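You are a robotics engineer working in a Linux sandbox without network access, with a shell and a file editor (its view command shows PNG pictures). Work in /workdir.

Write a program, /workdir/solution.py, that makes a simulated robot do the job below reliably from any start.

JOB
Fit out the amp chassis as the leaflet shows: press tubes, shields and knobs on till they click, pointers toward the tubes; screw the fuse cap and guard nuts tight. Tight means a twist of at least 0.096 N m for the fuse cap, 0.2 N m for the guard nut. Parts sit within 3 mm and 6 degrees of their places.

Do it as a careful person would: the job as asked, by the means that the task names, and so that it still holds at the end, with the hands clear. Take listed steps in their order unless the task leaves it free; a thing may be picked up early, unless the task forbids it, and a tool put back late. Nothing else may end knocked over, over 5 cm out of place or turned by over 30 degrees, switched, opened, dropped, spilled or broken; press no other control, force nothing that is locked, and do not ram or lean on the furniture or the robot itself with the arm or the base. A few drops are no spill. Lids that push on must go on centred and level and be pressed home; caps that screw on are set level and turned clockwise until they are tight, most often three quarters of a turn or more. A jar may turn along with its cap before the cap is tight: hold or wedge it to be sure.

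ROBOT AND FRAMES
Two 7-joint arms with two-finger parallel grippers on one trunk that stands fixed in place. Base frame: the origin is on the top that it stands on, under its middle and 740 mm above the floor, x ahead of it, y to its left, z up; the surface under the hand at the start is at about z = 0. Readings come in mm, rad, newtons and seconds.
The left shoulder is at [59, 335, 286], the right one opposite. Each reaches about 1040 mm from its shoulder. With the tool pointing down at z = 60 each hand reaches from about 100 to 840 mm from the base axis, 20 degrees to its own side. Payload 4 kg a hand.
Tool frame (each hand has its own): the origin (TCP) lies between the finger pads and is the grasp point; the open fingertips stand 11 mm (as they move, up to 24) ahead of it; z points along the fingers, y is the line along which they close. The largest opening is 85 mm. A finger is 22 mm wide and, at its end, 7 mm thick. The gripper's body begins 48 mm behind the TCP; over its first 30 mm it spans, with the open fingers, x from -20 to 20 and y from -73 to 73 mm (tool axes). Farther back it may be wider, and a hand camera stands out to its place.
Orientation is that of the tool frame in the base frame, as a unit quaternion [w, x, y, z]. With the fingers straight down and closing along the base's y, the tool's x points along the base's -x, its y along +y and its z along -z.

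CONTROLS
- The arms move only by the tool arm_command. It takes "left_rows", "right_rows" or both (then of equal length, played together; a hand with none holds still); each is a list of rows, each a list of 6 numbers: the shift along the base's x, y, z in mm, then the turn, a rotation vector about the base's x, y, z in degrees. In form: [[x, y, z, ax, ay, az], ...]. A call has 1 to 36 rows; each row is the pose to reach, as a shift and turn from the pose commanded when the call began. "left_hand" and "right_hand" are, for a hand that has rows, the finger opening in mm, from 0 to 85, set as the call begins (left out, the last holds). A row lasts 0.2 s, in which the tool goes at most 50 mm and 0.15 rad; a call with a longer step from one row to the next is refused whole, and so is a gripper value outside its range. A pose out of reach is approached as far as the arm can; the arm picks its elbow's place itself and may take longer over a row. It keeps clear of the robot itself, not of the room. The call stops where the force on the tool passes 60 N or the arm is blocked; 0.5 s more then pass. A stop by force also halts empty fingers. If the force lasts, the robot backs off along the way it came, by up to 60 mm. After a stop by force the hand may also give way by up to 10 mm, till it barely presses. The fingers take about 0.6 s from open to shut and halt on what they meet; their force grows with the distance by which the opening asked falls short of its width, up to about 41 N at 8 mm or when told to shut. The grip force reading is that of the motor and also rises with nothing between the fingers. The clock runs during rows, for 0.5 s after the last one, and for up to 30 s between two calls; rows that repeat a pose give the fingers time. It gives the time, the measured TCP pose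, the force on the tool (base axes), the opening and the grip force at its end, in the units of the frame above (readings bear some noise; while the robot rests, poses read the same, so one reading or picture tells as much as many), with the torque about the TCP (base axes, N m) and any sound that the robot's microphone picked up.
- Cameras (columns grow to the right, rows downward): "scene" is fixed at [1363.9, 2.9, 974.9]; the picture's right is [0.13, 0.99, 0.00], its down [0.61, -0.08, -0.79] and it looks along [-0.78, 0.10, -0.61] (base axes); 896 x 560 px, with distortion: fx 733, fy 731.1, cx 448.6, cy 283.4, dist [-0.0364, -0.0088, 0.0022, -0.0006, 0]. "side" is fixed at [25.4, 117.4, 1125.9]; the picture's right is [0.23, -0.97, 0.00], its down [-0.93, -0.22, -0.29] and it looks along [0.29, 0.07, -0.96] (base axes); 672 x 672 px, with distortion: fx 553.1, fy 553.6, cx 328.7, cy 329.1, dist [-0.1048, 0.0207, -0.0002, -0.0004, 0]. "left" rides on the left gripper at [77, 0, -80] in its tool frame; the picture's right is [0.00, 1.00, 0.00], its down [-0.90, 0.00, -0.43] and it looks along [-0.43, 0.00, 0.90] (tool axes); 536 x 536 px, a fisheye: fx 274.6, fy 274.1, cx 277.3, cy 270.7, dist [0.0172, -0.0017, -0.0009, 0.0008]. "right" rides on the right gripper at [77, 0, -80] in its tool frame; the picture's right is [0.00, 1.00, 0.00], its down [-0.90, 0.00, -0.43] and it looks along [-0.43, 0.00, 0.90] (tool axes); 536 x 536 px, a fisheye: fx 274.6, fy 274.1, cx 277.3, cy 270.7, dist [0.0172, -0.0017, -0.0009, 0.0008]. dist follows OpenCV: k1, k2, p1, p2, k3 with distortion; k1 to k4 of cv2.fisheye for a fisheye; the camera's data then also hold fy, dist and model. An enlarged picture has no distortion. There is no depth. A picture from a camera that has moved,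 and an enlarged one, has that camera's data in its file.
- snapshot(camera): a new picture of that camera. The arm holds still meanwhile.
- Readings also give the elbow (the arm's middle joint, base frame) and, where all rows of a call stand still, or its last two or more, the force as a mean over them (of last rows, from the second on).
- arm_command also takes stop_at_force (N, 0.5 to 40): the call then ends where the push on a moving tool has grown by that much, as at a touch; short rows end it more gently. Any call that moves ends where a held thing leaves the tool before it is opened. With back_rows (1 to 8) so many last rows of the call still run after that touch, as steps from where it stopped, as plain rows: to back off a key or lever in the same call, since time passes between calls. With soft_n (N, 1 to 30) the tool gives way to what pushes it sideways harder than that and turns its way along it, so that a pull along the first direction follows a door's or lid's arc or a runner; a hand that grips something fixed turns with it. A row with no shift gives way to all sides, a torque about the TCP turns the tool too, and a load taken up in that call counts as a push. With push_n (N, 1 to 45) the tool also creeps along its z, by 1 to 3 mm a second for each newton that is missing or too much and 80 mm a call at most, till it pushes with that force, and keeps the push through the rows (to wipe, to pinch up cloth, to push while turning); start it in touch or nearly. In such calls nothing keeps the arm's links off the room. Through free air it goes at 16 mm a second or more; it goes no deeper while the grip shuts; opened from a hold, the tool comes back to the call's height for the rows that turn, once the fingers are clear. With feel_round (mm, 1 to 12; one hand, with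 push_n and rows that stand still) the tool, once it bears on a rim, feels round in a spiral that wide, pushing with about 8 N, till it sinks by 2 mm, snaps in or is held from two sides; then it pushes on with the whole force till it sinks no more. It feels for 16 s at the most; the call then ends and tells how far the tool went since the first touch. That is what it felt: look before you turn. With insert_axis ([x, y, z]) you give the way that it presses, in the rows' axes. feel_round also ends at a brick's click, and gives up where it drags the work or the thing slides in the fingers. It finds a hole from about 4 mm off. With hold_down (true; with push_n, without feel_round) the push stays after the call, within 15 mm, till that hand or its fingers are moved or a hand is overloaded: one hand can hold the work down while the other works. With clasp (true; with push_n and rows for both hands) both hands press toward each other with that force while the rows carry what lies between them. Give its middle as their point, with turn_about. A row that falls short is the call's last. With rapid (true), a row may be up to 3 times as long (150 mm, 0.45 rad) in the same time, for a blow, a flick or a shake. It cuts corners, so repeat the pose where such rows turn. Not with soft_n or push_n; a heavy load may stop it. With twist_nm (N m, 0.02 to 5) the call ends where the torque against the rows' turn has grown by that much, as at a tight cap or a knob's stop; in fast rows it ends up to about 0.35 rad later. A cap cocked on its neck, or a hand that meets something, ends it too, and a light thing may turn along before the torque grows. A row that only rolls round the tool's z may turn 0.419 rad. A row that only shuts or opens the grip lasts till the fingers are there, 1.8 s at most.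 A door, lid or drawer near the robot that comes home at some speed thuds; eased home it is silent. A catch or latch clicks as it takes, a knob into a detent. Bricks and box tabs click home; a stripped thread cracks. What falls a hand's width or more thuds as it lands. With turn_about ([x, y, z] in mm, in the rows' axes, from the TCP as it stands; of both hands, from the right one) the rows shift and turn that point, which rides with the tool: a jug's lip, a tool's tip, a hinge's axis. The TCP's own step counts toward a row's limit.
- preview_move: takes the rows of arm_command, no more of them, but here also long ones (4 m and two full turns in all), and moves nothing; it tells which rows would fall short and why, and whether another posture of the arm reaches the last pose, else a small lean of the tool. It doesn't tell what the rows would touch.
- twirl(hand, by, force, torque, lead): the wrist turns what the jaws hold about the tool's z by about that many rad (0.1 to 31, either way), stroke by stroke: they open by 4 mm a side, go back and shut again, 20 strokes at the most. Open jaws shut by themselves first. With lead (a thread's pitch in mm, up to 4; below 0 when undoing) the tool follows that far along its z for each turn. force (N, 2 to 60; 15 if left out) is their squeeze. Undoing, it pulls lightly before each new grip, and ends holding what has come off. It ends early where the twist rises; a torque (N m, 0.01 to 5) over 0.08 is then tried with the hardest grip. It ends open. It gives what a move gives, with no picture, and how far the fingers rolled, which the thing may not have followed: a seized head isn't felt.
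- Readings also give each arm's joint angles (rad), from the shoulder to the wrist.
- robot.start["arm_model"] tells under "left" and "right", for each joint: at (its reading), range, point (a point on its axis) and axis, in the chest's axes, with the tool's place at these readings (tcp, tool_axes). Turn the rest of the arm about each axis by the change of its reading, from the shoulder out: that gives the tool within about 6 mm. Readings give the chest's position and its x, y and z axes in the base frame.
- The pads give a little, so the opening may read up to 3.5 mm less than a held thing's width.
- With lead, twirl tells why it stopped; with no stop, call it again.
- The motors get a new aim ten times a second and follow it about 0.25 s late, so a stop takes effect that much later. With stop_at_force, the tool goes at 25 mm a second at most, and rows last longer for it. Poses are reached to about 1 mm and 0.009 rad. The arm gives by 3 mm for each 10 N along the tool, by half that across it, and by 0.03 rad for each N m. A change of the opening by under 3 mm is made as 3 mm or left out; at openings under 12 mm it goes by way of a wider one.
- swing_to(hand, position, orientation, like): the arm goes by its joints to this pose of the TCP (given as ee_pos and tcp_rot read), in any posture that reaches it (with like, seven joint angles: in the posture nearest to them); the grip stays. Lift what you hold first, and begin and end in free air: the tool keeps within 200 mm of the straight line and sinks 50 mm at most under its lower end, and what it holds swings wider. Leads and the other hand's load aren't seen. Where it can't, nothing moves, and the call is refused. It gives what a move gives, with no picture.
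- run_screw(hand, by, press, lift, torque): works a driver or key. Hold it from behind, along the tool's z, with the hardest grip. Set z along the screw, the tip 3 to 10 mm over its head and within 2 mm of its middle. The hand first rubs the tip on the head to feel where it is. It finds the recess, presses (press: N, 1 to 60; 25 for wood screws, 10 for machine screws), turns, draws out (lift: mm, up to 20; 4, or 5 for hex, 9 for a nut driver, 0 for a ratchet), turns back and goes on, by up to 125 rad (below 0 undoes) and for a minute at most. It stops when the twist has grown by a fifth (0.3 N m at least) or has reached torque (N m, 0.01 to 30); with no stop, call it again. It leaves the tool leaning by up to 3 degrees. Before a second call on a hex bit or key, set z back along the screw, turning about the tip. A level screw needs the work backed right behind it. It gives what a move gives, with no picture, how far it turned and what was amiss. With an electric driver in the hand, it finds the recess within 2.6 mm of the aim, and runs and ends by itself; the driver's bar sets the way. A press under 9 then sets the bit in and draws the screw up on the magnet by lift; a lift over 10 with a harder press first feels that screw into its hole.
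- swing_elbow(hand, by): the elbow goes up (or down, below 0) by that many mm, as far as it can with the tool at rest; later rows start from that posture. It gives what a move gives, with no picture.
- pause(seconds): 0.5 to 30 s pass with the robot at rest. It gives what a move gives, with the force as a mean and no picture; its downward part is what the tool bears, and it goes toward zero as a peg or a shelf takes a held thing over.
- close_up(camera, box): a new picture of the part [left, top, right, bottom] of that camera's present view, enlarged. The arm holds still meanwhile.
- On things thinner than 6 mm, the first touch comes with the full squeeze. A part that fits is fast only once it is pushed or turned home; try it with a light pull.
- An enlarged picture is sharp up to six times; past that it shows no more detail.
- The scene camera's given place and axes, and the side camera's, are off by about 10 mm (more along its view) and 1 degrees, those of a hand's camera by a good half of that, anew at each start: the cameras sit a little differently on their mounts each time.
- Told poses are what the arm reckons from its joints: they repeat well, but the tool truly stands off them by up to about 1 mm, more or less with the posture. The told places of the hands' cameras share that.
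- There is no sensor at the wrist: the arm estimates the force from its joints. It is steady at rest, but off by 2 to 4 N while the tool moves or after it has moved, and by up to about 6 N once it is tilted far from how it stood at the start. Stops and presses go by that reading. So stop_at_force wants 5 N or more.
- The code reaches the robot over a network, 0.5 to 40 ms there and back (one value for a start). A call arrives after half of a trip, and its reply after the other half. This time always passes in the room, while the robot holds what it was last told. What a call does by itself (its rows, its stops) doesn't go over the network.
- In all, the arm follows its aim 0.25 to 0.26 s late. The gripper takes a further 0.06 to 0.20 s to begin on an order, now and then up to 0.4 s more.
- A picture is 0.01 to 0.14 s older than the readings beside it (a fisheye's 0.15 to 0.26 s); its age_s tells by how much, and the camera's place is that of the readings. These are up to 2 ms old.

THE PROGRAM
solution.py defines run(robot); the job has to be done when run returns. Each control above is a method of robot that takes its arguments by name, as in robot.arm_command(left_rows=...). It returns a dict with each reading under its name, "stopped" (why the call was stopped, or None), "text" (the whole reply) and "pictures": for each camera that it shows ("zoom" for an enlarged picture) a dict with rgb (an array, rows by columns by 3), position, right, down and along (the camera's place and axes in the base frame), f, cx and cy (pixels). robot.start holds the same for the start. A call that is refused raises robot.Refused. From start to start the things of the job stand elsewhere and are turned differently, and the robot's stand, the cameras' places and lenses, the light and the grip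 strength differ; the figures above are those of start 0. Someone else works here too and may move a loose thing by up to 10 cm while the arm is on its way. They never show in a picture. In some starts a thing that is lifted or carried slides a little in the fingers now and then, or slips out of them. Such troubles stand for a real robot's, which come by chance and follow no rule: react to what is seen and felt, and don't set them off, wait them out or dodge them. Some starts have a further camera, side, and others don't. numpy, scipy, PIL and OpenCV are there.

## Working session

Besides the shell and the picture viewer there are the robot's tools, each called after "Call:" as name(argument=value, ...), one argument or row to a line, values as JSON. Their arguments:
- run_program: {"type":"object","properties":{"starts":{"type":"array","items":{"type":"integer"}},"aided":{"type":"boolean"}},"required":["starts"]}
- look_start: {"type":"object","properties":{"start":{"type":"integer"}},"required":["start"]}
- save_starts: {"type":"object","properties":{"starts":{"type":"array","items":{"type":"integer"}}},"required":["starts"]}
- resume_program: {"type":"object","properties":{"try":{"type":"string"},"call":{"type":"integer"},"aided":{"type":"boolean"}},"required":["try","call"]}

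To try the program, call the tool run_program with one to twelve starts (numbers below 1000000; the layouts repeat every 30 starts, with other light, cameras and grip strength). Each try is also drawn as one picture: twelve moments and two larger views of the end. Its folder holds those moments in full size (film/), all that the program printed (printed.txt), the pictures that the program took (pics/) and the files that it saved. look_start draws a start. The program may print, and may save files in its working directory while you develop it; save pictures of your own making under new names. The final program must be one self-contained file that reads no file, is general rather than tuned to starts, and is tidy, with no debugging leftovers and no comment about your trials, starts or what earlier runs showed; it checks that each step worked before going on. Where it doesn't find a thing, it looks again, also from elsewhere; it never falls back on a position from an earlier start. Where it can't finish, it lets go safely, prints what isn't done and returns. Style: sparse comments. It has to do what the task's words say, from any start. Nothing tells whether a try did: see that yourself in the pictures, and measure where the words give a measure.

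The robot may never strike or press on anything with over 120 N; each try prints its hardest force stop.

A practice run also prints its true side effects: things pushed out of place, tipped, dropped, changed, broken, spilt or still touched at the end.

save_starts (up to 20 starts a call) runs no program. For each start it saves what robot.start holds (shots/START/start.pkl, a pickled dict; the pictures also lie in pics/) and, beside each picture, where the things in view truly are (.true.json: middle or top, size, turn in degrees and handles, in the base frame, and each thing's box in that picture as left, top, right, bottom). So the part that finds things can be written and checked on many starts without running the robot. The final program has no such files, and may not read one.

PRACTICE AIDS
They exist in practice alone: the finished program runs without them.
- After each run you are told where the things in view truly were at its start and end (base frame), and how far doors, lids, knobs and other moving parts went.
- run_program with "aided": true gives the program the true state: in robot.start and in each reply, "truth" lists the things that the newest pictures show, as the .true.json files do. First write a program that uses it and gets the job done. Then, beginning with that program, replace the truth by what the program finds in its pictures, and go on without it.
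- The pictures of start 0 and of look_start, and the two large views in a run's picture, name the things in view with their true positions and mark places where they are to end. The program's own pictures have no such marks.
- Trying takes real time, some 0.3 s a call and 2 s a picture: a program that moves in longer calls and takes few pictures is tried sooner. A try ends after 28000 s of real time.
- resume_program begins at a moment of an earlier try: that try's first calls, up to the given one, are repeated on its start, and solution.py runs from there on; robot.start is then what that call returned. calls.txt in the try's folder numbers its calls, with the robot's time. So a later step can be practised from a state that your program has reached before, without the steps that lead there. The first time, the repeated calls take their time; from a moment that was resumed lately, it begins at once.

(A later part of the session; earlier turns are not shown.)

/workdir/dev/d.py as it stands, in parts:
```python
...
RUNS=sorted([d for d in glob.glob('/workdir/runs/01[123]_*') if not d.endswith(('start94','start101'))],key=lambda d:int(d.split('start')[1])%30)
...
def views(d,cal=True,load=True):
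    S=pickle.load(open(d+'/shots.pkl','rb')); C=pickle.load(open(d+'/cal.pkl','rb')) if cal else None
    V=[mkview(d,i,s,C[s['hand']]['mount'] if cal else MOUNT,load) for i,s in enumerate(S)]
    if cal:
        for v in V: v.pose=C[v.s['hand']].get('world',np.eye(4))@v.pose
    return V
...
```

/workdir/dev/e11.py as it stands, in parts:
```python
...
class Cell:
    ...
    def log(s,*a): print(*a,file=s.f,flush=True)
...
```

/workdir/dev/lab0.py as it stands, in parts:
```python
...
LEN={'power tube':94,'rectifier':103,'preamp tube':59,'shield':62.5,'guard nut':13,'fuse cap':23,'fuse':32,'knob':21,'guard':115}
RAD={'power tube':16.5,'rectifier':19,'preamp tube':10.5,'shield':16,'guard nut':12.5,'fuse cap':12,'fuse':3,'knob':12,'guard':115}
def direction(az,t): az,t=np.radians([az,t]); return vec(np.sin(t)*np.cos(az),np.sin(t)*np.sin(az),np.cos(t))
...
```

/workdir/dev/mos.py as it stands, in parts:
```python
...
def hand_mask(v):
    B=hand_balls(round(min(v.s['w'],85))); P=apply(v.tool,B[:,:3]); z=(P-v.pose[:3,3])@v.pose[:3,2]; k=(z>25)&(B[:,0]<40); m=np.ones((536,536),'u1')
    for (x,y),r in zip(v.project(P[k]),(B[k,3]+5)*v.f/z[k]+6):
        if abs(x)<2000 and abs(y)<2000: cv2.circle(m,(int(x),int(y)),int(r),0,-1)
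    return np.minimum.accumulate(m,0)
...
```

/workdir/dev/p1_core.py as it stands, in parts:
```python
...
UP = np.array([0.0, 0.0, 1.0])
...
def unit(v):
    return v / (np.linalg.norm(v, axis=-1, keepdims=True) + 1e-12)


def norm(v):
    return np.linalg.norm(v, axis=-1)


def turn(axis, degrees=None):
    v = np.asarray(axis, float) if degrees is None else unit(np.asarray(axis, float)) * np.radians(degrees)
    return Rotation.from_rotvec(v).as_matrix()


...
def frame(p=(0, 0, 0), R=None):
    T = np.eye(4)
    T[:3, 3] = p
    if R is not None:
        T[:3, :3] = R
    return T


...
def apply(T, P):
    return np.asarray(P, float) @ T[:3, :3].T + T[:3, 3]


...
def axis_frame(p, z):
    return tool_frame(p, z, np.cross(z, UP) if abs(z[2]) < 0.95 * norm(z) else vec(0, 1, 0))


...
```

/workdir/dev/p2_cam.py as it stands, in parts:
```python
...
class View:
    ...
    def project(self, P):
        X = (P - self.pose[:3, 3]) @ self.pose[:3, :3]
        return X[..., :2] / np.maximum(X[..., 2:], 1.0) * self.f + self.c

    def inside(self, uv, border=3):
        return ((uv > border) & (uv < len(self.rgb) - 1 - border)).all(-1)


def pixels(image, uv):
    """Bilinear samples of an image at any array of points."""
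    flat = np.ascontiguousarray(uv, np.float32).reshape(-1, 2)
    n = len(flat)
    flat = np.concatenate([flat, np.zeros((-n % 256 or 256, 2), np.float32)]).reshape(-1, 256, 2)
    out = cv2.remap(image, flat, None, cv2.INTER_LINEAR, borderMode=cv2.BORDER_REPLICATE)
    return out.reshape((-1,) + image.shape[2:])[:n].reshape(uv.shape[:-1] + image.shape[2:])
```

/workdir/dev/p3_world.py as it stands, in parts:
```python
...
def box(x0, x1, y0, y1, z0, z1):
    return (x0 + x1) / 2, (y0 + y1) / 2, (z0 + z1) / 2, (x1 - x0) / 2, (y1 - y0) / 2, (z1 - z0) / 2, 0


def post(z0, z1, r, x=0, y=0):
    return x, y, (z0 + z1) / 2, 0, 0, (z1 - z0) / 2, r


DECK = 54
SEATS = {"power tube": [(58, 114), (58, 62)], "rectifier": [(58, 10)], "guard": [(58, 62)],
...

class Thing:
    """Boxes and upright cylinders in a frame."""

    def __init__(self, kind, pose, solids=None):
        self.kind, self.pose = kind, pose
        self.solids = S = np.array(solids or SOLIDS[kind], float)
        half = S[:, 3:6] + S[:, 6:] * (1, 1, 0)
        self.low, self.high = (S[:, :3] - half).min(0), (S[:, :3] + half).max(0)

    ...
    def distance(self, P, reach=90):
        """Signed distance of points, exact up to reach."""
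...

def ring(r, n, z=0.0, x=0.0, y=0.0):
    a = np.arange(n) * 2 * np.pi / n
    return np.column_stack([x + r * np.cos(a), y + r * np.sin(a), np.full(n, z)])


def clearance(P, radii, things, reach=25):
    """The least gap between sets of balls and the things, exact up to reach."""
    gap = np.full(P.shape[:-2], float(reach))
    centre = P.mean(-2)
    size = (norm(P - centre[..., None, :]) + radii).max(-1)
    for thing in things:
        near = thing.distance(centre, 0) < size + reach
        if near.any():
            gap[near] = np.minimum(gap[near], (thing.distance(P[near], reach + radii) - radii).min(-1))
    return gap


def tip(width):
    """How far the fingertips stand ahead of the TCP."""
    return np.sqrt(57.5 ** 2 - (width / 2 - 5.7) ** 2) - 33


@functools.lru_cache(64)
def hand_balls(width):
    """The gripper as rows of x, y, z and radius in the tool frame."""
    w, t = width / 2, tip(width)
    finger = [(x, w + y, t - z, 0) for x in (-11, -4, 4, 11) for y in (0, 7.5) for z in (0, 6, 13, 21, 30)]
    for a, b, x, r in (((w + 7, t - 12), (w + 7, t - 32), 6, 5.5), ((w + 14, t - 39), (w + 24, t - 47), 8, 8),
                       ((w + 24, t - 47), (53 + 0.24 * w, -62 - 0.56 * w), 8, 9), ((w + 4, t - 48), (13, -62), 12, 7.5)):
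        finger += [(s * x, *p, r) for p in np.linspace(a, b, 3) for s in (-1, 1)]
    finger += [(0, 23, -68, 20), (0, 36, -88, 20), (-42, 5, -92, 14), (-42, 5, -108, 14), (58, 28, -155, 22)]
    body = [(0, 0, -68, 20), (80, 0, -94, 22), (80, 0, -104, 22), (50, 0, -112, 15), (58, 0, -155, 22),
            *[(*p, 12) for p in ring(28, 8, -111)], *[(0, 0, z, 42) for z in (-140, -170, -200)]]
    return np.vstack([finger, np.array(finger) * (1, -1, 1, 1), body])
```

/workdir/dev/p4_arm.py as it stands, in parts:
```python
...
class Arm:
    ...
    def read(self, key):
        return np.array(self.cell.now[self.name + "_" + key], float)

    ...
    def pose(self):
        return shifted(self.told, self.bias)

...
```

```bash
cd /workdir; python3 - <<'E'
s=open('dev/p3_world.py').read()
a=s.index('DECK = 54'); b=s.index('class Thing:')
new='''def ring(r, n, z=0.0, x=0.0, y=0.0):
    a = np.arange(n) * 2 * np.pi / n
    return np.column_stack([x + r * np.cos(a), y + r * np.sin(a), np.full(n, z)])


def lathe(*profile, at=(0, 0)):
    return np.vstack([ring(r, 24, z, *at) for z, r in profile])


def plate(x0, x1, y0, y1, z):
    corners = np.array([(x0, y0, z), (x1, y0, z), (x1, y1, z), (x0, y1, z)], float)
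    return np.linspace(corners, np.roll(corners, 1, 0), 12, endpoint=False).reshape(-1, 3)


DECK = 54
OCTALS, COLLARS = [(58, 114), (58, 62), (58, 10)], [(-16, 45), (-16, 105), (-16, 165)]
STUDS, SHAFTS, HOLDER = [(58, 184), (58, -60)], [(-78, -80), (-78, -15), (-78, 50)], (-72, -160)

# A part's frame has its origin in its foot and z toward its top; a knob points along x.
# The leaflet's frame has z out of its face and x up the sheet.
SOLIDS = {
    "power tube": [post(0, 13, 10), post(13, 37, 16.5), post(37, 86, 15), post(86, 94, 10)],
    "rectifier": [post(0, 13, 10), post(13, 52, 16.5), post(52, 80, 19), post(80, 103, 13)],
    "preamp tube": [post(0, 6, 6.5), post(6, 51, 10.5), post(51, 59, 6)],
    "shield": [post(0, 62.5, 16)],
    "guard nut": [post(0, 4, 7.5), post(4, 13, 12.5)],
    "fuse cap": [post(0, 23, 12.2)],
    "fuse": [post(0, 32, 3)],
    "knob": [post(0, 10, 11.5), box(-13, 6, -5.6, 5.6, 9, 21), box(6, 19, -3.5, 3.5, 9, 21)],
    "guard": [box(-23, 23, -85, 85, 100, 115), box(-23, 23, 82, 85, 0, 115), box(-23, 23, -85, -82, 0, 115),
              box(-23, 23, 85, 138, 0, 2), box(-23, 23, -138, -85, 0, 2)],
    "chassis": [box(-105, 105, -210, 210, 0, DECK), box(3, 107, -212, -114, DECK, 132),
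                box(-48, 9, -100, -36, DECK, 108), post(DECK, 68, 10, *HOLDER), post(68, 75, 6.5, *HOLDER),
                post(DECK, 64, 7, -72, -193), *[post(DECK, 68, 17, *s) for s in OCTALS],
                *[post(DECK, 72, 13, *s) for s in COLLARS], *[post(DECK, 74, 3, *s) for s in STUDS],
                *[post(DECK, 70, 3, *s) for s in SHAFTS]],
    "tube tray": [box(-108, 108, -98, 98, 0, 8), box(-30, 88, -95, 95, 8, 24)],
    "parts tray": [box(-143, 143, -93, 93, 0, 8), post(8, 21, 9, 30, 65)],
    "cable tray": [box(-183, 183, -59, 59, 0, 8), box(-130, 130, -50, 50, 8, 13),
                   box(-172, -130, -55, 55, 8, 21), box(130, 172, -55, 55, 8, 21)],
    "bin": [box(-154, 154, -68, 68, 0, 100)],
    "leaflet": [box(-5, 305, -212, 212, -165, 0)],
    "table": [box(-2000, 2000, -2000, 2000, -100, 0)],
    "trunk": [post(0, 100, 46, 5), box(-130, 45, -40, 40, 80, 140), box(-170, 0, -30, 30, 140, 700)],
}

# What the network outlines of each thing: its layer, and points whose hull is the outline.
PIECES = {
    "power tube": [("power", lathe((13, 16.3), (37, 16.3), (80, 14.7), (90, 10), (94, 3))), ("foot", lathe((1, 10), (13, 10)))],
    "rectifier": [("rectifier", lathe((13, 16.3), (66.5, 18.8), (76.5, 17), (93.5, 12), (99.5, 8), (103, 2))),
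                  ("foot", lathe((1, 10), (13, 10)))],
    "preamp tube": [("preamp", lathe((6, 8), (8.5, 10.5), (46.5, 10.5), (51.5, 8), (55, 3))), ("foot", lathe((0, 6.5), (14, 6.5)))],
    "shield": [("shield", lathe((0, 15.7), (59, 15.7), (62.5, 13))), ("foot", lathe((0, 15.7), (13, 15.7)))],
    "guard nut": [("nut", lathe((4, 12.5), (13, 12.5))), ("foot", lathe((0, 7.5), (4, 7.5)))],
    "fuse cap": [("cap", lathe((0, 12), (23, 12.2))), ("foot", lathe((0, 12), (5, 12)))],
    "fuse": [("fuse", lathe((0, 3.2), (32, 3.2)))],
    "knob": [("knob", np.array([(x, s * y, z) for x, y in ((-13, 5.3), (0, 5.6), (19, 1.2)) for s in (-1, 1) for z in (9, 21)])),
             ("foot", lathe((0, 11.5), (9.5, 10)))],
    "guard": [("guard", plate(-23, 23, -85, 85, 115)), ("flange", plate(-23, 23, 85, 138, 1.5)),
              ("flange", plate(-23, 23, -138, -85, 1.5))],
    "chassis": [("deck", plate(-105, 105, -210, 210, DECK)),
                *[("socket", lathe((56.2, 19.6), (68, 14), at=s)) for s in OCTALS],
                *[("socket", lathe((55, 17.6), (72, 13), at=s)) for s in COLLARS],
                *[("socket", lathe((55, 9), (70, 5), at=s)) for s in SHAFTS],
                *[("socket", lathe((55, 4.5), (74, 4.5), at=s)) for s in STUDS],
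                ("socket", lathe((55, 10), (66, 10), (75, 6.4), at=HOLDER))],
    "tube tray": [("felt", plate(-105, 105, -95, 95, 8)), ("block", plate(-30.3, 88.3, -95, 95, 23))],
    "parts tray": [("felt", plate(-140, 140, -90, 90, 8))],
    "cable tray": [("felt", plate(-180, 180, -56, 56, 8))],
    "bin": [("bin", plate(-151, 151, -64, 64, 83))],
    "leaflet": [("leaflet", plate(0, 301.5, -210.6, 210.6, 0))],
}
LAYERS = list(dict.fromkeys(layer for pieces in PIECES.values() for layer, _ in pieces)) + ["core"]
LEAFLET = frame((0, 0, 4.7), turn((0, 1, 0), -60.1))


'''
s=s[:a]+new+s[b:]
a=s.rindex('def ring('); b=s.index('def clearance')
s=s[:a]+s[b:]
open('dev/p3_world.py','w').write(s)
E
cat > dev/scenes0.py <<'E'
# scenes.pkl: per run a list of things: dict(kind, pose|None, c, span)
exec(open('/workdir/dev/lab0.py').read().split("if __name__")[0])
DB=pickle.load(open('/workdir/dev/db1.pkl','rb')); FX=pickle.load(open('/workdir/dev/fix.pkl','rb')); out={}
for d in RUNS:
    L=[dict(kind='chassis',pose=pickle.load(open(d+'/cal.pkl','rb'))['CH'])]
    for a,b in (('right tray','parts tray'),('left tray','tube tray'),('cable tray','cable tray'),('bin','bin'),('leaflet','leaflet')):
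        L.append(dict(kind=b,pose=FX[d][a]@(LEAFLET if b=='leaflet' else np.eye(4))))
    for p in DB[d]:
        k=p['kind']; T=None
        if 'k' in p: T=axis_frame(p['c'],direction(p['az'],p['tilt']))
        elif p['tilt']<2.5: T=frame(p['c'],turn(UP,p['yaw']+90))
        if T is not None: T=T@frame((-3*(k=='knob'),0,-LEN[k]/2))
        L.append(dict(kind=k,pose=T,c=p['c'],tilt=p['tilt'],yaw=p['yaw'],span=p['span']))
    out[d]=L
pickle.dump(out,open('/workdir/dev/scenes.pkl','wb')); print(LAYERS,[(t['kind'],t['tilt']) for L in out.values() for t in L if t['pose'] is None])
E
python3 dev/scenes0.py
cat > dev/pack.py <<'E'
# packs pictures + outlines for training
exec(open('/workdir/dev/mos.py').read().split("if __name__=='__main__':\n    n=")[0])
BALL=np.vstack([ring(np.cos(a),12,np.sin(a)) for a in np.radians([-60,-30,0,30,60])]+[UP,-UP]); LI={l:i for i,l in enumerate(LAYERS)}
PARTCH=[LI[l] for l in('power','rectifier','preamp','shield','nut','cap','fuse','knob','foot','core')]
WEIGHT={'power tube':1.2,'rectifier':2,'preamp tube':1.3,'shield':1,'guard nut':1.5,'fuse cap':2.5,'fuse':2,'knob':1.5,'guard':1}
def hull(v,W):
    W=W[(W-v.pose[:3,3])@v.pose[:3,2]>20]
    if len(W)<3: return None
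    h=cv2.convexHull(v.project(W).astype('f4'))
    if h[:,0].max(0).min()<-20 or h[:,0].min(0).max()>556: return None
    h=cv2.approxPolyDP(h,.12,True)[:,0]
    return h if len(h)>2 else None
def item(v,things,knobs_known=True):
    hm=hand_mask(v); eye=v.pose[:3,3]; polys=[]; ign=[]; spots=[]
    block=[Thing(t['kind'],t['pose']) for t in things if t['kind'] in('chassis','leaflet') and t['pose'] is not None]+[Thing('trunk',np.eye(4))]+[Thing('c',frame((59,y,0)),[post(0,330,46)]) for y in(-335,335)]
    def seen(P,held=False):
        uv=v.project(P); ok=v.inside(uv,0)&((P-eye)@v.pose[:3,2]>20)
        if not held: ok&=pixels(hm,uv)>0
        R=P[:,None]+unit(eye-P)[:,None]*np.minimum(np.linspace(8,330,50)[:,None],norm(eye-P)[:,None,None])
        for b in block: ok&=b.distance(R,1).min(1)>0
        return ok
    def spot(P,w):
        z=(P-eye)@v.pose[:3,2]; spots.append((*v.project(P),z/v.f,w))
    for t in things:
        k=t['kind']
        if 'span' in t and not t['span'][0]<=v.i<t['span'][1]: continue
        if t['pose'] is None:
            h=hull(v,t['c']+BALL*(t.get('r') or np.hypot(LEN[k]/2,RAD[k])+6))
            if h is not None: ign.append((PARTCH+([LI['guard'],LI['flange']] if k=='guard' else []),h))
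            continue
        part=k in LEN and k!='guard'; vis=1; held=t.get('held',False)
        if part:
            mid=apply(t['pose'],(0,0,LEN[k]/2)); vis=seen(apply(t['pose'],lathe(*[(z,RAD[k]*.6) for z in np.linspace(.1,.9,4)*LEN[k]])[::6]),held).mean()*t.get('vis',1)
            if vis>.3: spot(mid,WEIGHT[k]*t.get('w',1))
            h=hull(v,mid+BALL*5)
            if h is not None and t.get('vis',1): (polys if vis>.12 else ign).append((LI['core'],h))
            if held:
                h=hull(v,apply(t['pose'],lathe((-8,RAD[k]+10),(LEN[k]+8,RAD[k]+10))))
                if h is not None: ign.append((-1,h))
        if not t.get('vis',1): continue
        for l,P in PIECES[k]:
            W=apply(t['pose'],P); h=hull(v,W)
            if h is None: continue
            (polys if vis>.12 else ign).append((LI[l],h))
            if held and k=='guard': ign.append((-1,h))
            if not part:
                for p in W[np.random.choice(len(W),2)]:
                    if seen((p+UP*12)[None],held)[0]: spot(p,{'socket':.1,'guard':.7,'flange':.5,'block':.3}.get(l,.15)*t.get('w',1))
    if not knobs_known:
        CH=things[0]['pose']; c=CH[:3,3]; h=hull(v,plate(-260,300,-560,-200,15)+c)
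        if h is not None: ign.append((-2,h))
    for _ in range(3): spots.append((*np.random.uniform((30,30),(500,400)),(eye[2]-20)/v.f,.25))
    rgb=v.rgb
    return dict(jpg=cv2.imencode('.jpg',rgb,[cv2.IMWRITE_JPEG_QUALITY,96,cv2.IMWRITE_JPEG_SAMPLING_FACTOR,cv2.IMWRITE_JPEG_SAMPLING_FACTOR_444])[1],hand=hm.sum(0).astype('i2'),polys=polys,ign=ign,spots=np.array(spots),path=v.path)
if __name__=='__main__':
    SC=pickle.load(open('/workdir/dev/scenes.pkl','rb')); out=[]
    VP=pickle.load(open('/workdir/dev/vposes.pkl','rb')) if os.path.exists('/workdir/dev/vposes.pkl') else {}
    for d in RUNS:
        for v in views(d):
            if d in VP: v.pose=VP[d][v.i]
            out.append(item(v,SC[d],len({tuple(t['c']) for t in SC[d] if t['kind']=='knob'})>=3))
    pickle.dump(out,open('/workdir/data_a.pkl','wb')); print(len(out))
E
time python3 dev/pack.py; ls -la data_a.pkl
```

```text
['power', 'foot', 'rectifier', 'preamp', 'shield', 'nut', 'cap', 'fuse', 'knob', 'guard', 'flange', 'deck', 'socket', 'felt', 'block', 'bin', 'leaflet', 'core'] [('guard nut', 53), ('fuse cap', 90), ('fuse cap', 89), ('guard nut', 14), ('guard nut', 14), ('fuse cap', 89), ('power tube', 25), ('guard nut', 44), ('fuse cap', 90), ('guard nut', 13), ('guard nut', 36), ('guard nut', 90), ('fuse cap', 26), ('knob', 90), ('guard nut', 34), ('guard nut', 50), ('knob', 23), ('guard nut', 40), ('fuse cap', 90), ('fuse cap', 90), ('guard nut', 41), ('fuse cap', 90), ('guard nut', 38), ('knob', 24), ('power tube', 25), ('guard nut', 15), ('fuse cap', 90), ('guard nut', 41)]
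2299
-rw-r--r-- 1 agent agent 273838867 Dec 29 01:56 data_a.pkl
real	0m59.887s
user	0m57.893s
sys	0m1.703s
```

```bash
cd /workdir; cat > dev/nn.py <<'E'
import os; os.environ['OPENBLAS_NUM_THREADS']='1'
import numpy as np,glob,ctypes,cv2
_L=ctypes.CDLL(glob.glob(os.path.dirname(np.__file__)+'/../numpy.libs/*openblas*')[0]); _f=_L.scipy_cblas_sgemm64_; _I=ctypes.c_int64; _P=ctypes.c_void_p
_f.argtypes=[ctypes.c_int]*3+[_I,_I,_I,ctypes.c_float,_P,_I,_P,_I,ctypes.c_float,_P,_I]
try: _c=ctypes.CDLL('libc.so.6'); _c.mallopt(-1,1<<29); _c.mallopt(-3,1<<28)
except Exception: pass
def padded(x):
    N,H,W,C=x.shape; b=np.zeros((N*(H+2)*(W+2)+2*W+16,C),'f4'); b[:N*(H+2)*(W+2)].reshape(N,H+2,W+2,C)[:,1:-1,1:-1]=x; return b
def conv_p(b,shape,w):
    N,H,W,C=shape; K=w.shape[1]; W2=W+2; M=N*(H+2)*W2; y=np.empty((M+3,K),'f4'); xp,wp,yp=b.ctypes.data,w.ctypes.data,y.ctypes.data; ch=9000
    for s in range(0,M,ch):
        m=(min(ch,M-s)+2)//3
        for k in range(3):
            for j in range(3): _f(101,111,111,m,K,3*C,1,xp+(s+k*W2+j)*C*4,3*C,wp+k*3*C*K*4,K,1 if k else 0,yp+(s+j)*K*4,3*K)
    return y[:M].reshape(N,H+2,W2,K)[:,:H,:W]
def conv_dw(b,shape,gb,K):
    N,H,W,C=shape; W2=W+2; M=N*(H+2)*W2; dw=np.zeros((9*C,K),'f4'); xp,gp,dp=b.ctypes.data,gb.ctypes.data+(W2+1)*K*4,dw.ctypes.data; ch=max(3*int(990000/(3*C*K)),900) if C*K<1100 else 3000
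    for s in range(0,M,ch):
        m=(min(ch,M-s)+2)//3
        for k in range(3):
            for j in range(3): _f(101,112,111,3*C,K,m,1,xp+(s+k*W2+j)*C*4,3*C,gp+(s+j)*K*4,3*K,1,dp+k*3*C*K*4,K)
    return dw
def fold(x): N,H,W,C=x.shape; return np.ascontiguousarray(x.reshape(N,H//2,2,W//2,2*C).transpose(0,1,3,2,4)).reshape(N,H//2,W//2,4*C)
def unfold(x): N,H,W,C=x.shape; return np.ascontiguousarray(x.reshape(N,H,W,2,C//2).transpose(0,1,3,2,4)).reshape(N,2*H,2*W,C//4)
_U={}
def U(n):
    if n not in _U: _U[n]=cv2.resize(np.eye(n,dtype='f4'),(n,2*n),interpolation=cv2.INTER_LINEAR)
    return _U[n]
def up(x,back=False):
    N,H,W,C=x.shape; A,B=(U(H//2).T,U(W//2).T) if back else (U(H),U(W))
    x=(A@x.reshape(N,H,W*C)).reshape(-1,W,C); return (B@x).reshape(N,len(A),len(B),C)
# plan: d = fold + layer, r = residual 3x3, u = 1x1 + upsample + add skip, c = plain layer, o = output
PLAN=[('d',3,20),('r',3,20),('d',1,36),('r',3,36),('d',1,44),('r',3,44),('d',1,48),('r',3,48),('r',3,48),('u',1,44),('r',3,44),('u',1,36),('r',3,36),('r',3,36),('c',1,72),('o',1,18)]
def init(seed=0):
    rng=np.random.default_rng(seed); c=3; P=[]
    for op,k,n in PLAN:
        fan=c*k*k*(4 if op=='d' else 1); P+=[(rng.normal(size=(fan,n))*np.sqrt(2/fan)*{'r':.4,'u':.5,'o':.1}.get(op,1)).astype('f4'),np.full(n,-4. if op=='o' else 0,'f4')]; c=n
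    return P
def forward(P,x,tape=None):
    skips=[]
    for i,(op,k,n) in enumerate(PLAN):
        w,b=P[2*i],P[2*i+1]
        if op=='d': skips.append(x); x=fold(x)
        if k==3: inp=padded(x); y=conv_p(inp,x.shape,w); y=y+x if op=='r' else np.ascontiguousarray(y)
        else: inp=x; y=(x.reshape(-1,x.shape[-1])@w).reshape(*x.shape[:3],n)
        y2=y.reshape(-1,y.shape[2]*n); y2+=np.tile(b,y.shape[2])
        if op=='u': y=up(y); y+=skips.pop()
        if op not in 'ou': np.maximum(y,0,out=y)
        if tape is not None: tape.append((inp,x.shape,y))
        x=y
    return x
def backward(P,tape,g):
    G=[None]*len(P); skips=[]
    for i in range(len(PLAN)-1,-1,-1):
        op,k,n=PLAN[i]; inp,shape,y=tape.pop(); w=P[2*i]
        if op not in 'ou': g*=y>0
        if op=='u': skips.append(g); g=up(g,True)
        g2=g.reshape(-1,n); G[2*i+1]=np.ones(len(g2),'f4')@g2
        if k==3:
            gb=padded(g); G[2*i]=conv_dw(inp,shape,gb,n)
            if i==0: break
            dx=conv_p(gb,g.shape,np.ascontiguousarray(w.reshape(9,-1,n)[::-1].transpose(0,2,1)).reshape(9*n,-1)); g=dx+g if op=='r' else np.ascontiguousarray(dx)
        else: G[2*i]=inp.reshape(-1,shape[-1]).T@g2; g=(g2@w.T).reshape(shape)
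        if op=='d':
            g=unfold(g)
            if skips: g+=skips.pop()
    return G
if __name__=='__main__':
    import time
    P=init(); print(sum(p.size for p in P)); x=np.random.randn(2,32,48,3).astype('f4'); t=[]; y=forward(P,x,t); r=np.random.randn(*y.shape).astype('f4'); G=backward(P,t,r.copy())
    for i in range(0,len(P),3):
        d=G[i]/np.linalg.norm(G[i])*1e-2; f=lambda s:float(np.sum(forward([p+s*d if j==i else p for j,p in enumerate(P)],x).astype('f8')*r)); print(round((f(1)-f(-1))/2/np.sum(d*G[i]),3),end=' ')
    x=np.random.randn(4,176,176,3).astype('f4')
    for k in range(3): t0=time.time(); t=[]; y=forward(P,x,t); t1=time.time(); backward(P,t,y.copy()); print(t1-t0,time.time()-t1)
E
python3 dev/nn.py
```

```text
142950
0.993 1.002 0.98 0.995 0.997 0.995 0.98 0.994 0.987 0.996 1.0 0.03338932991027832 0.04464530944824219
0.025333404541015625 0.051276445388793945
0.026639223098754883 0.04600358009338379
```

```bash
cd /workdir; cat > dev/train.py <<'E'
# usage: train.py out steps lr init|- procs quant data...
import sys; sys.path.insert(0,'/workdir/dev')
from nn import *
import pickle,time,multiprocessing as mp
cv2.setNumThreads(1)
S=160; G=S//4; NC=18; TAU=2.
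CW=np.array([2,2,2,2.5,2,2.5,2.5,3,3,1.2,1.2,.6,2,.8,1,.3,.4,2],'f4'); KN=[8,1,17]
cx=np.arange(G)*4+1.5; CELL=np.stack([*np.meshgrid(cx,cx),np.ones((G,G))],0).reshape(3,-1).astype('f4')
NOISE=np.random.default_rng(0).normal(size=(S+200,S+200,3)).astype('f4')
def sdf(h,A):
    p=h@A[:,:2].T+A[:,2]
    if (p.max(0)<-16).any() or (p.min(0)>S+16).any(): return None
    e=np.roll(p,-1,0)-p; n=e[:,::-1]*(1,-1)/(np.hypot(*e.T)[:,None]+1e-9); d=(n*p).sum(1); s=np.sign((d-n@p.mean(0)).sum())
    return ((s*np.column_stack([n,-d])).astype('f4')@CELL).max(0)
def crop(it,img,rng,aug=True):
    sp=it['spots']; u,v,mm,_=sp[rng.choice(len(sp),p=sp[:,4-1]/sp[:,3].sum())]
    s=np.exp(rng.uniform(np.log(.55),np.log(.95)) if rng.random()<.75 else rng.uniform(np.log(.8),np.log(1.5))); z=np.clip(mm/s,.3,1.5 if rng.random()<.7 else 2.)
    a=rng.uniform(0,2*np.pi); R=z*np.array([[np.cos(a),-np.sin(a)],[np.sin(a),np.cos(a)]])*[1,rng.choice([1,1,-1])]
    A=np.column_stack([R,S/2+rng.uniform(-38,38,2)-R@(u,v)])
    if z<.7:
        k=min(z*1.25,1); n=int(round(536*k)); k=n/536; img=cv2.resize(img,(n,n),interpolation=cv2.INTER_AREA); B=np.column_stack([R/k,A[:,2]+R@np.full(2,.5/k-.5)])
    else: B=A
    x=cv2.warpAffine(img,B,(S,S),flags=cv2.INTER_LINEAR,borderMode=cv2.BORDER_REPLICATE).astype('f4')/255
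    if aug:
        if rng.random()<.3: x=cv2.GaussianBlur(x,(0,0),rng.uniform(.4,1.1))
        elif rng.random()<.15: x=x+(x-cv2.GaussianBlur(x,(0,0),1.))*rng.uniform(.3,1)
        sat=np.exp(rng.normal()*.14); M=(np.eye(3)*sat+(1-sat)/3+rng.normal(size=(3,3))*.015)*np.exp(rng.normal()*.28+rng.normal(size=(3,1))*.07)
        x=cv2.transform(x,M.astype('f4'))
        if rng.random()<.3: x*=cv2.resize(np.exp(rng.normal(size=(4,4))*.25).astype('f4'),(S,S),interpolation=cv2.INTER_CUBIC)[...,None]
        if rng.random()<.5: i,j=rng.integers(200,size=2); x+=NOISE[i:i+S,j:j+S]*np.float32(rng.uniform(0,.02))
        if rng.random()<.12:
            q=cv2.boxPoints(((*rng.uniform(20,S-20,2),),(rng.uniform(10,32),rng.uniform(40,200)),rng.uniform(0,180))); cv2.fillConvexPoly(x,q.astype('i4'),(rng.uniform(.02,.14)*vec3).tolist())
    x=cv2.pow(np.clip(x,0,1),.5*np.exp(rng.normal()*.1*aug))*np.float32(4)-np.float32(2)
    sd=np.full((NC,G*G),99,'f4'); ok=np.ones((NC,G*G),'f4')
    for c,h in it['polys']:
        d=sdf(h,A)
        if d is not None: np.minimum(sd[c],d,out=sd[c])
    uv=cv2.invertAffineTransform(A)@CELL; ins=((uv>-1)&(uv<536)).all(0); free=uv[1]<it['hand'][np.clip(uv[0],0,535).astype(int)]; hold=np.zeros(G*G,bool)
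    for c,h in it['ign']:
        d=sdf(h,A)
        if d is None: continue
        if c==-1: hold|=d<0
        elif c==-2: ok[KN]*=(d>0)|(sd[:9].min(0)<8)
        else: ok[c]*=d>5
    ok*=ins; ok*=free|(sd>10)|(hold&(np.arange(NC)[:,None]<(11 if it.get('held') else 0))|hold&(np.arange(NC)[:,None]==17))
    w=ok*(.2+np.exp(-(np.minimum(abs(sd),30)/7)**2))*CW[:,None]
    if not ins.all(): x*=cv2.resize(cv2.dilate(ins.reshape(G,G).astype('u1'),None),(S,S),interpolation=cv2.INTER_NEAREST)[...,None]
    return x,(1/(1+np.exp(np.clip(sd/TAU,-20,20)))).T.reshape(G,G,NC),w.T.reshape(G,G,NC)
vec3=np.array([1,.9,.8])
def batch(D,rng,n,aug=True):
    out=[]
    for _ in range(n//2):
        Dk=D[rng.integers(len(D))]; it=Dk[rng.integers(len(Dk))]; img=cv2.imdecode(it['jpg'],1); out+=[crop(it,img,rng,aug) for _ in range(2)]
    return [np.ascontiguousarray(np.array(a,'f4')) for a in zip(*out)]
def ns(g):
    t=g.shape[0]>g.shape[1]; X=(g.T if t else g)/(np.linalg.norm(g)+1e-12)
    for _ in range(5): A=X@X.T; X=3.4445*X+(-4.775*A+2.0315*A@A)@X
    return X.T if t else X
def quant(w,q):
    step=np.float32(w.std()/q*(.25 if w.size<3000 else 1)); return np.clip(np.round(w/step),-127,127),step
def loss(y,t,w):
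    p=1/(1+np.exp(-np.clip(y,-25,25))); e=np.float32(1e-6); return p,(w*(t*np.log((t+e)/(p+e))+(1-t)*np.log((1-t+e)/(1-p+e)))).sum((0,1,2))/len(y)
def worker(k,P,D,steps,lr,out,q):
    rng=np.random.default_rng(int(time.time())+k*7919); m=[0*p for p in P]; v=[0*p for p in P]; acc=0; na=0; t0=time.time(); gm=None
    for it in range(steps):
        Q=[p if not q or p.ndim==1 else np.multiply(*quant(p,q)) for p in P]; gs=None
        for _ in range(2):
            x,t,w=batch(D,rng,4); tape=[]; y=forward(Q,x,tape)
            if it%10==0: p,l=loss(y,t,w); acc=acc+l; na+=1
            else: p=1/(1+np.exp(-np.clip(y,-25,25)))
            g=backward(Q,tape,(p-t)*w); gs=g if gs is None else [a+b for a,b in zip(gs,g)]
        gn=np.sqrt(sum(float((g*g).sum()) for g in gs)); gm=gn if gm is None else .98*gm+.02*min(gn,2*gm); c=np.float32(min(1,1.3*gm/gn)/gm)
        f=np.float32(lr*min(1,(it+1)/100,(1-it/steps)/.6+.005))
        for i,(p,g) in enumerate(zip(P,gs)):
            g=g*c; m[i]=.92*m[i]+.08*g
            if p.ndim==2 and i<len(P)-2: p-=f*(ns(.92*m[i]+.08*g)*np.float32(.2*np.sqrt(max(p.shape)))+np.float32(.03)*p)
            else: v[i]=.99*v[i]+.01*g*g; p-=f*m[i]/(np.sqrt(v[i]/(1-.99**(it+1)))+1e-12)
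        if k==0 and (it%500==499 or it==steps-1):
            print(it,round(time.time()-t0),round(acc.sum()/na,1),(acc/na).round(1).tolist().__repr__() if 0 else ' '.join(f'{a:.1f}' for a in acc/na),flush=True); acc=0; na=0; pickle.dump([p.copy() for p in P],open(out,'wb'))
if __name__=='__main__':
    out,steps,lr,ini,procs,q=sys.argv[1:7]; cache={f:pickle.load(open(f,'rb')) for f in set(sys.argv[7:])}; D=[cache[f] for f in sys.argv[7:]]
    P0=init() if ini=='-' else pickle.load(open(ini,'rb')); P=[]
    for p in P0: a=np.frombuffer(mp.RawArray('f',p.size),'f4').reshape(p.shape); a[:]=p; P.append(a)
    ps=[mp.get_context('fork').Process(target=worker,args=(k,P,D,int(steps),float(lr),out,float(q))) for k in range(int(procs))]
    [p.start() for p in ps]; [p.join() for p in ps]; pickle.dump([p.copy() for p in P],open(out,'wb'))
E
cat > /tmp/a.py <<'E'
import sys; sys.path.insert(0,'/workdir/dev')
from train import *
D=[pickle.load(open('/workdir/data_a.pkl','rb'))]; rng=np.random.default_rng(1); t0=time.time(); x,t,w=batch(D,rng,40); print((time.time()-t0)/40)
ims=[]
for a,b,c in zip(x,t,w):
    im=cv2.resize(((a+2)/4*255).clip(0,255).astype('u1')[...,::-1],(200,200))
    for k in range(18):
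        m=(cv2.resize(b[...,k],(200,200))>.5).astype('u1'); cs,_=cv2.findContours(m,cv2.RETR_LIST,cv2.CHAIN_APPROX_NONE); cv2.drawContours(im,cs,-1,(0,255,255) if k==1 else (255,0,255) if k==17 else (0,255,0) if k<11 else (255,200,0),1)
    ims.append(im)
cv2.imwrite('/workdir/view/a.png',np.vstack([np.hstack(ims[i*8:i*8+8]) for i in range(5)]))
E
python3 /tmp/a.py
```

```text
0.005269986391067505
```

View /workdir/view/a.png

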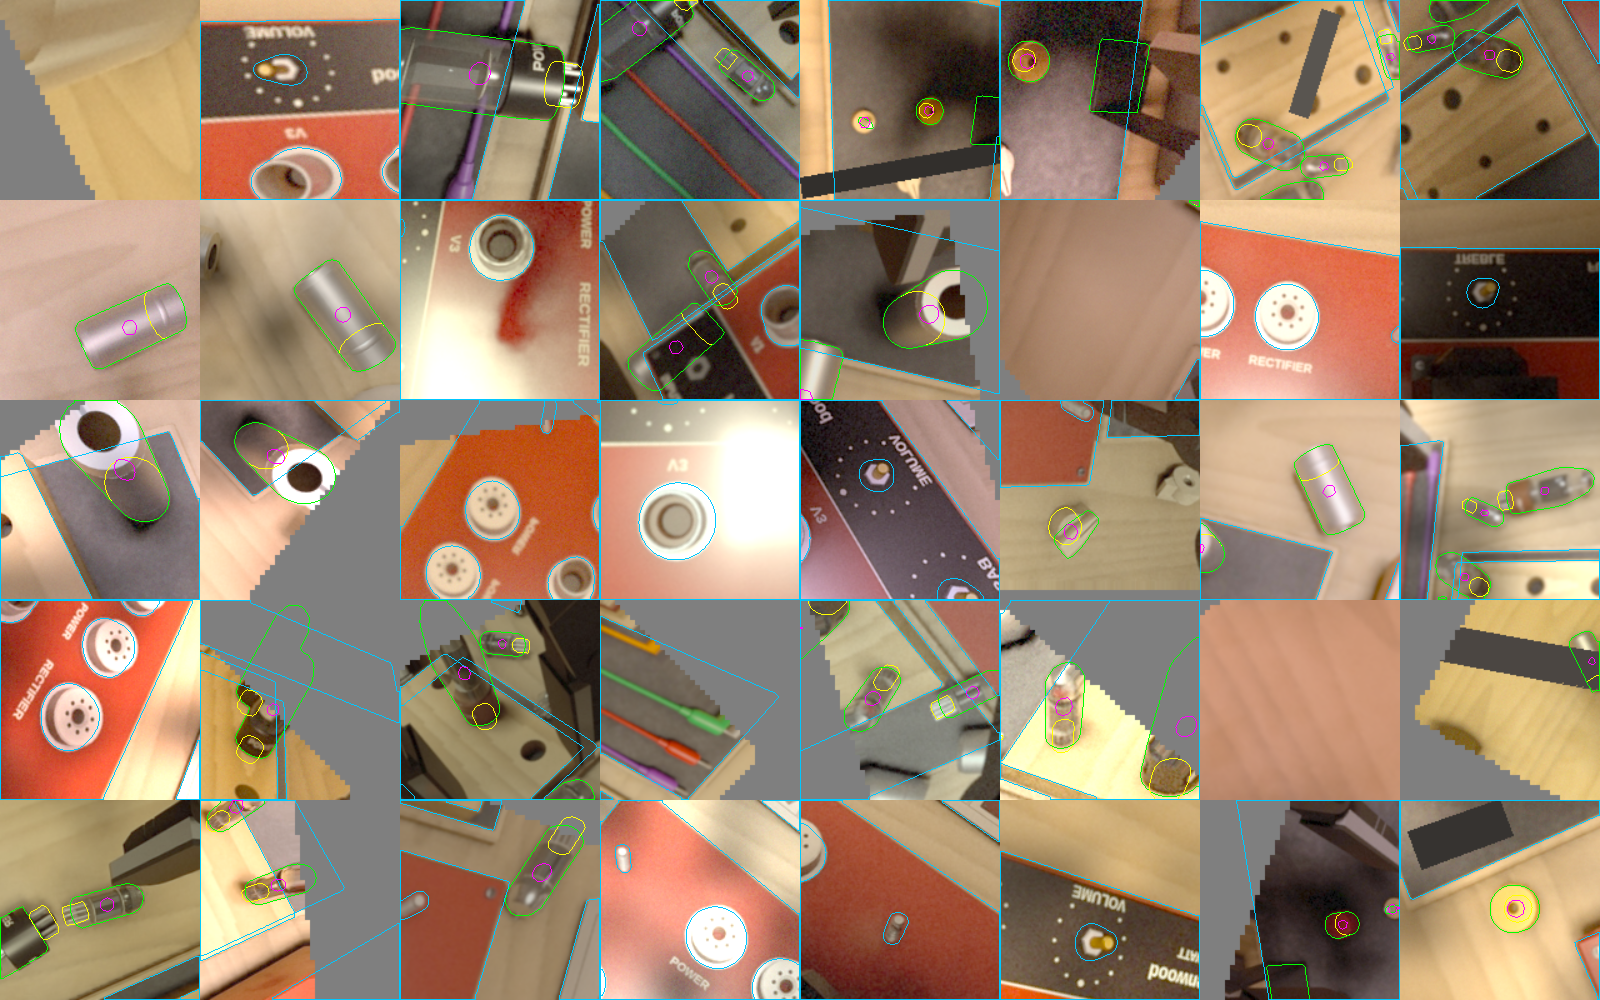

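```bash
cd /workdir; python3 - <<'E'
s=open('dev/train.py').read()
s=s.replace("it=Dk[rng.integers(len(Dk))]; img","it=Dk[pick(Dk,rng)]; img").replace("def batch(","_W={}\ndef pick(D,rng):\n    if id(D) not in _W: _W[id(D)]=np.cumsum([it['spots'][:,3].sum()**.8 for it in D])\n    w=_W[id(D)]; return np.searchsorted(w,rng.random()*w[-1])\ndef batch(")
open('dev/train.py','w').write(s)
E
python3 dev/train.py net1.pkl 3000 .006 - 2 0 data_a.pkl
```

```text
499 73 867.1 78.2 92.0 68.1 72.2 68.9 29.9 16.3 11.3 18.2 35.9 32.4 36.0 33.9 131.5 96.2 3.9 6.2 36.0
999 142 568.9 51.4 71.0 47.9 46.6 47.9 17.2 8.8 5.4 12.3 20.0 25.0 25.8 22.4 77.2 53.0 1.8 7.6 27.5
1499 220 547.7 59.5 68.5 45.9 58.7 37.9 14.8 9.3 3.9 9.1 20.5 22.8 20.0 17.1 73.7 50.2 4.7 3.2 27.9
1999 302 427.3 37.5 49.4 37.6 37.8 21.9 9.8 7.3 4.5 6.0 22.6 28.6 18.7 16.6 62.6 38.0 3.6 6.2 18.7
2499 387 372.1 41.7 53.5 32.7 44.4 21.4 6.0 4.3 2.9 6.2 12.4 16.3 13.2 12.1 50.2 29.1 1.8 5.0 19.0
2999 476 339.4 36.6 49.8 29.0 36.7 19.4 4.6 3.8 2.7 4.4 12.9 17.5 13.0 8.8 47.8 28.5 1.8 3.1 19.0
```

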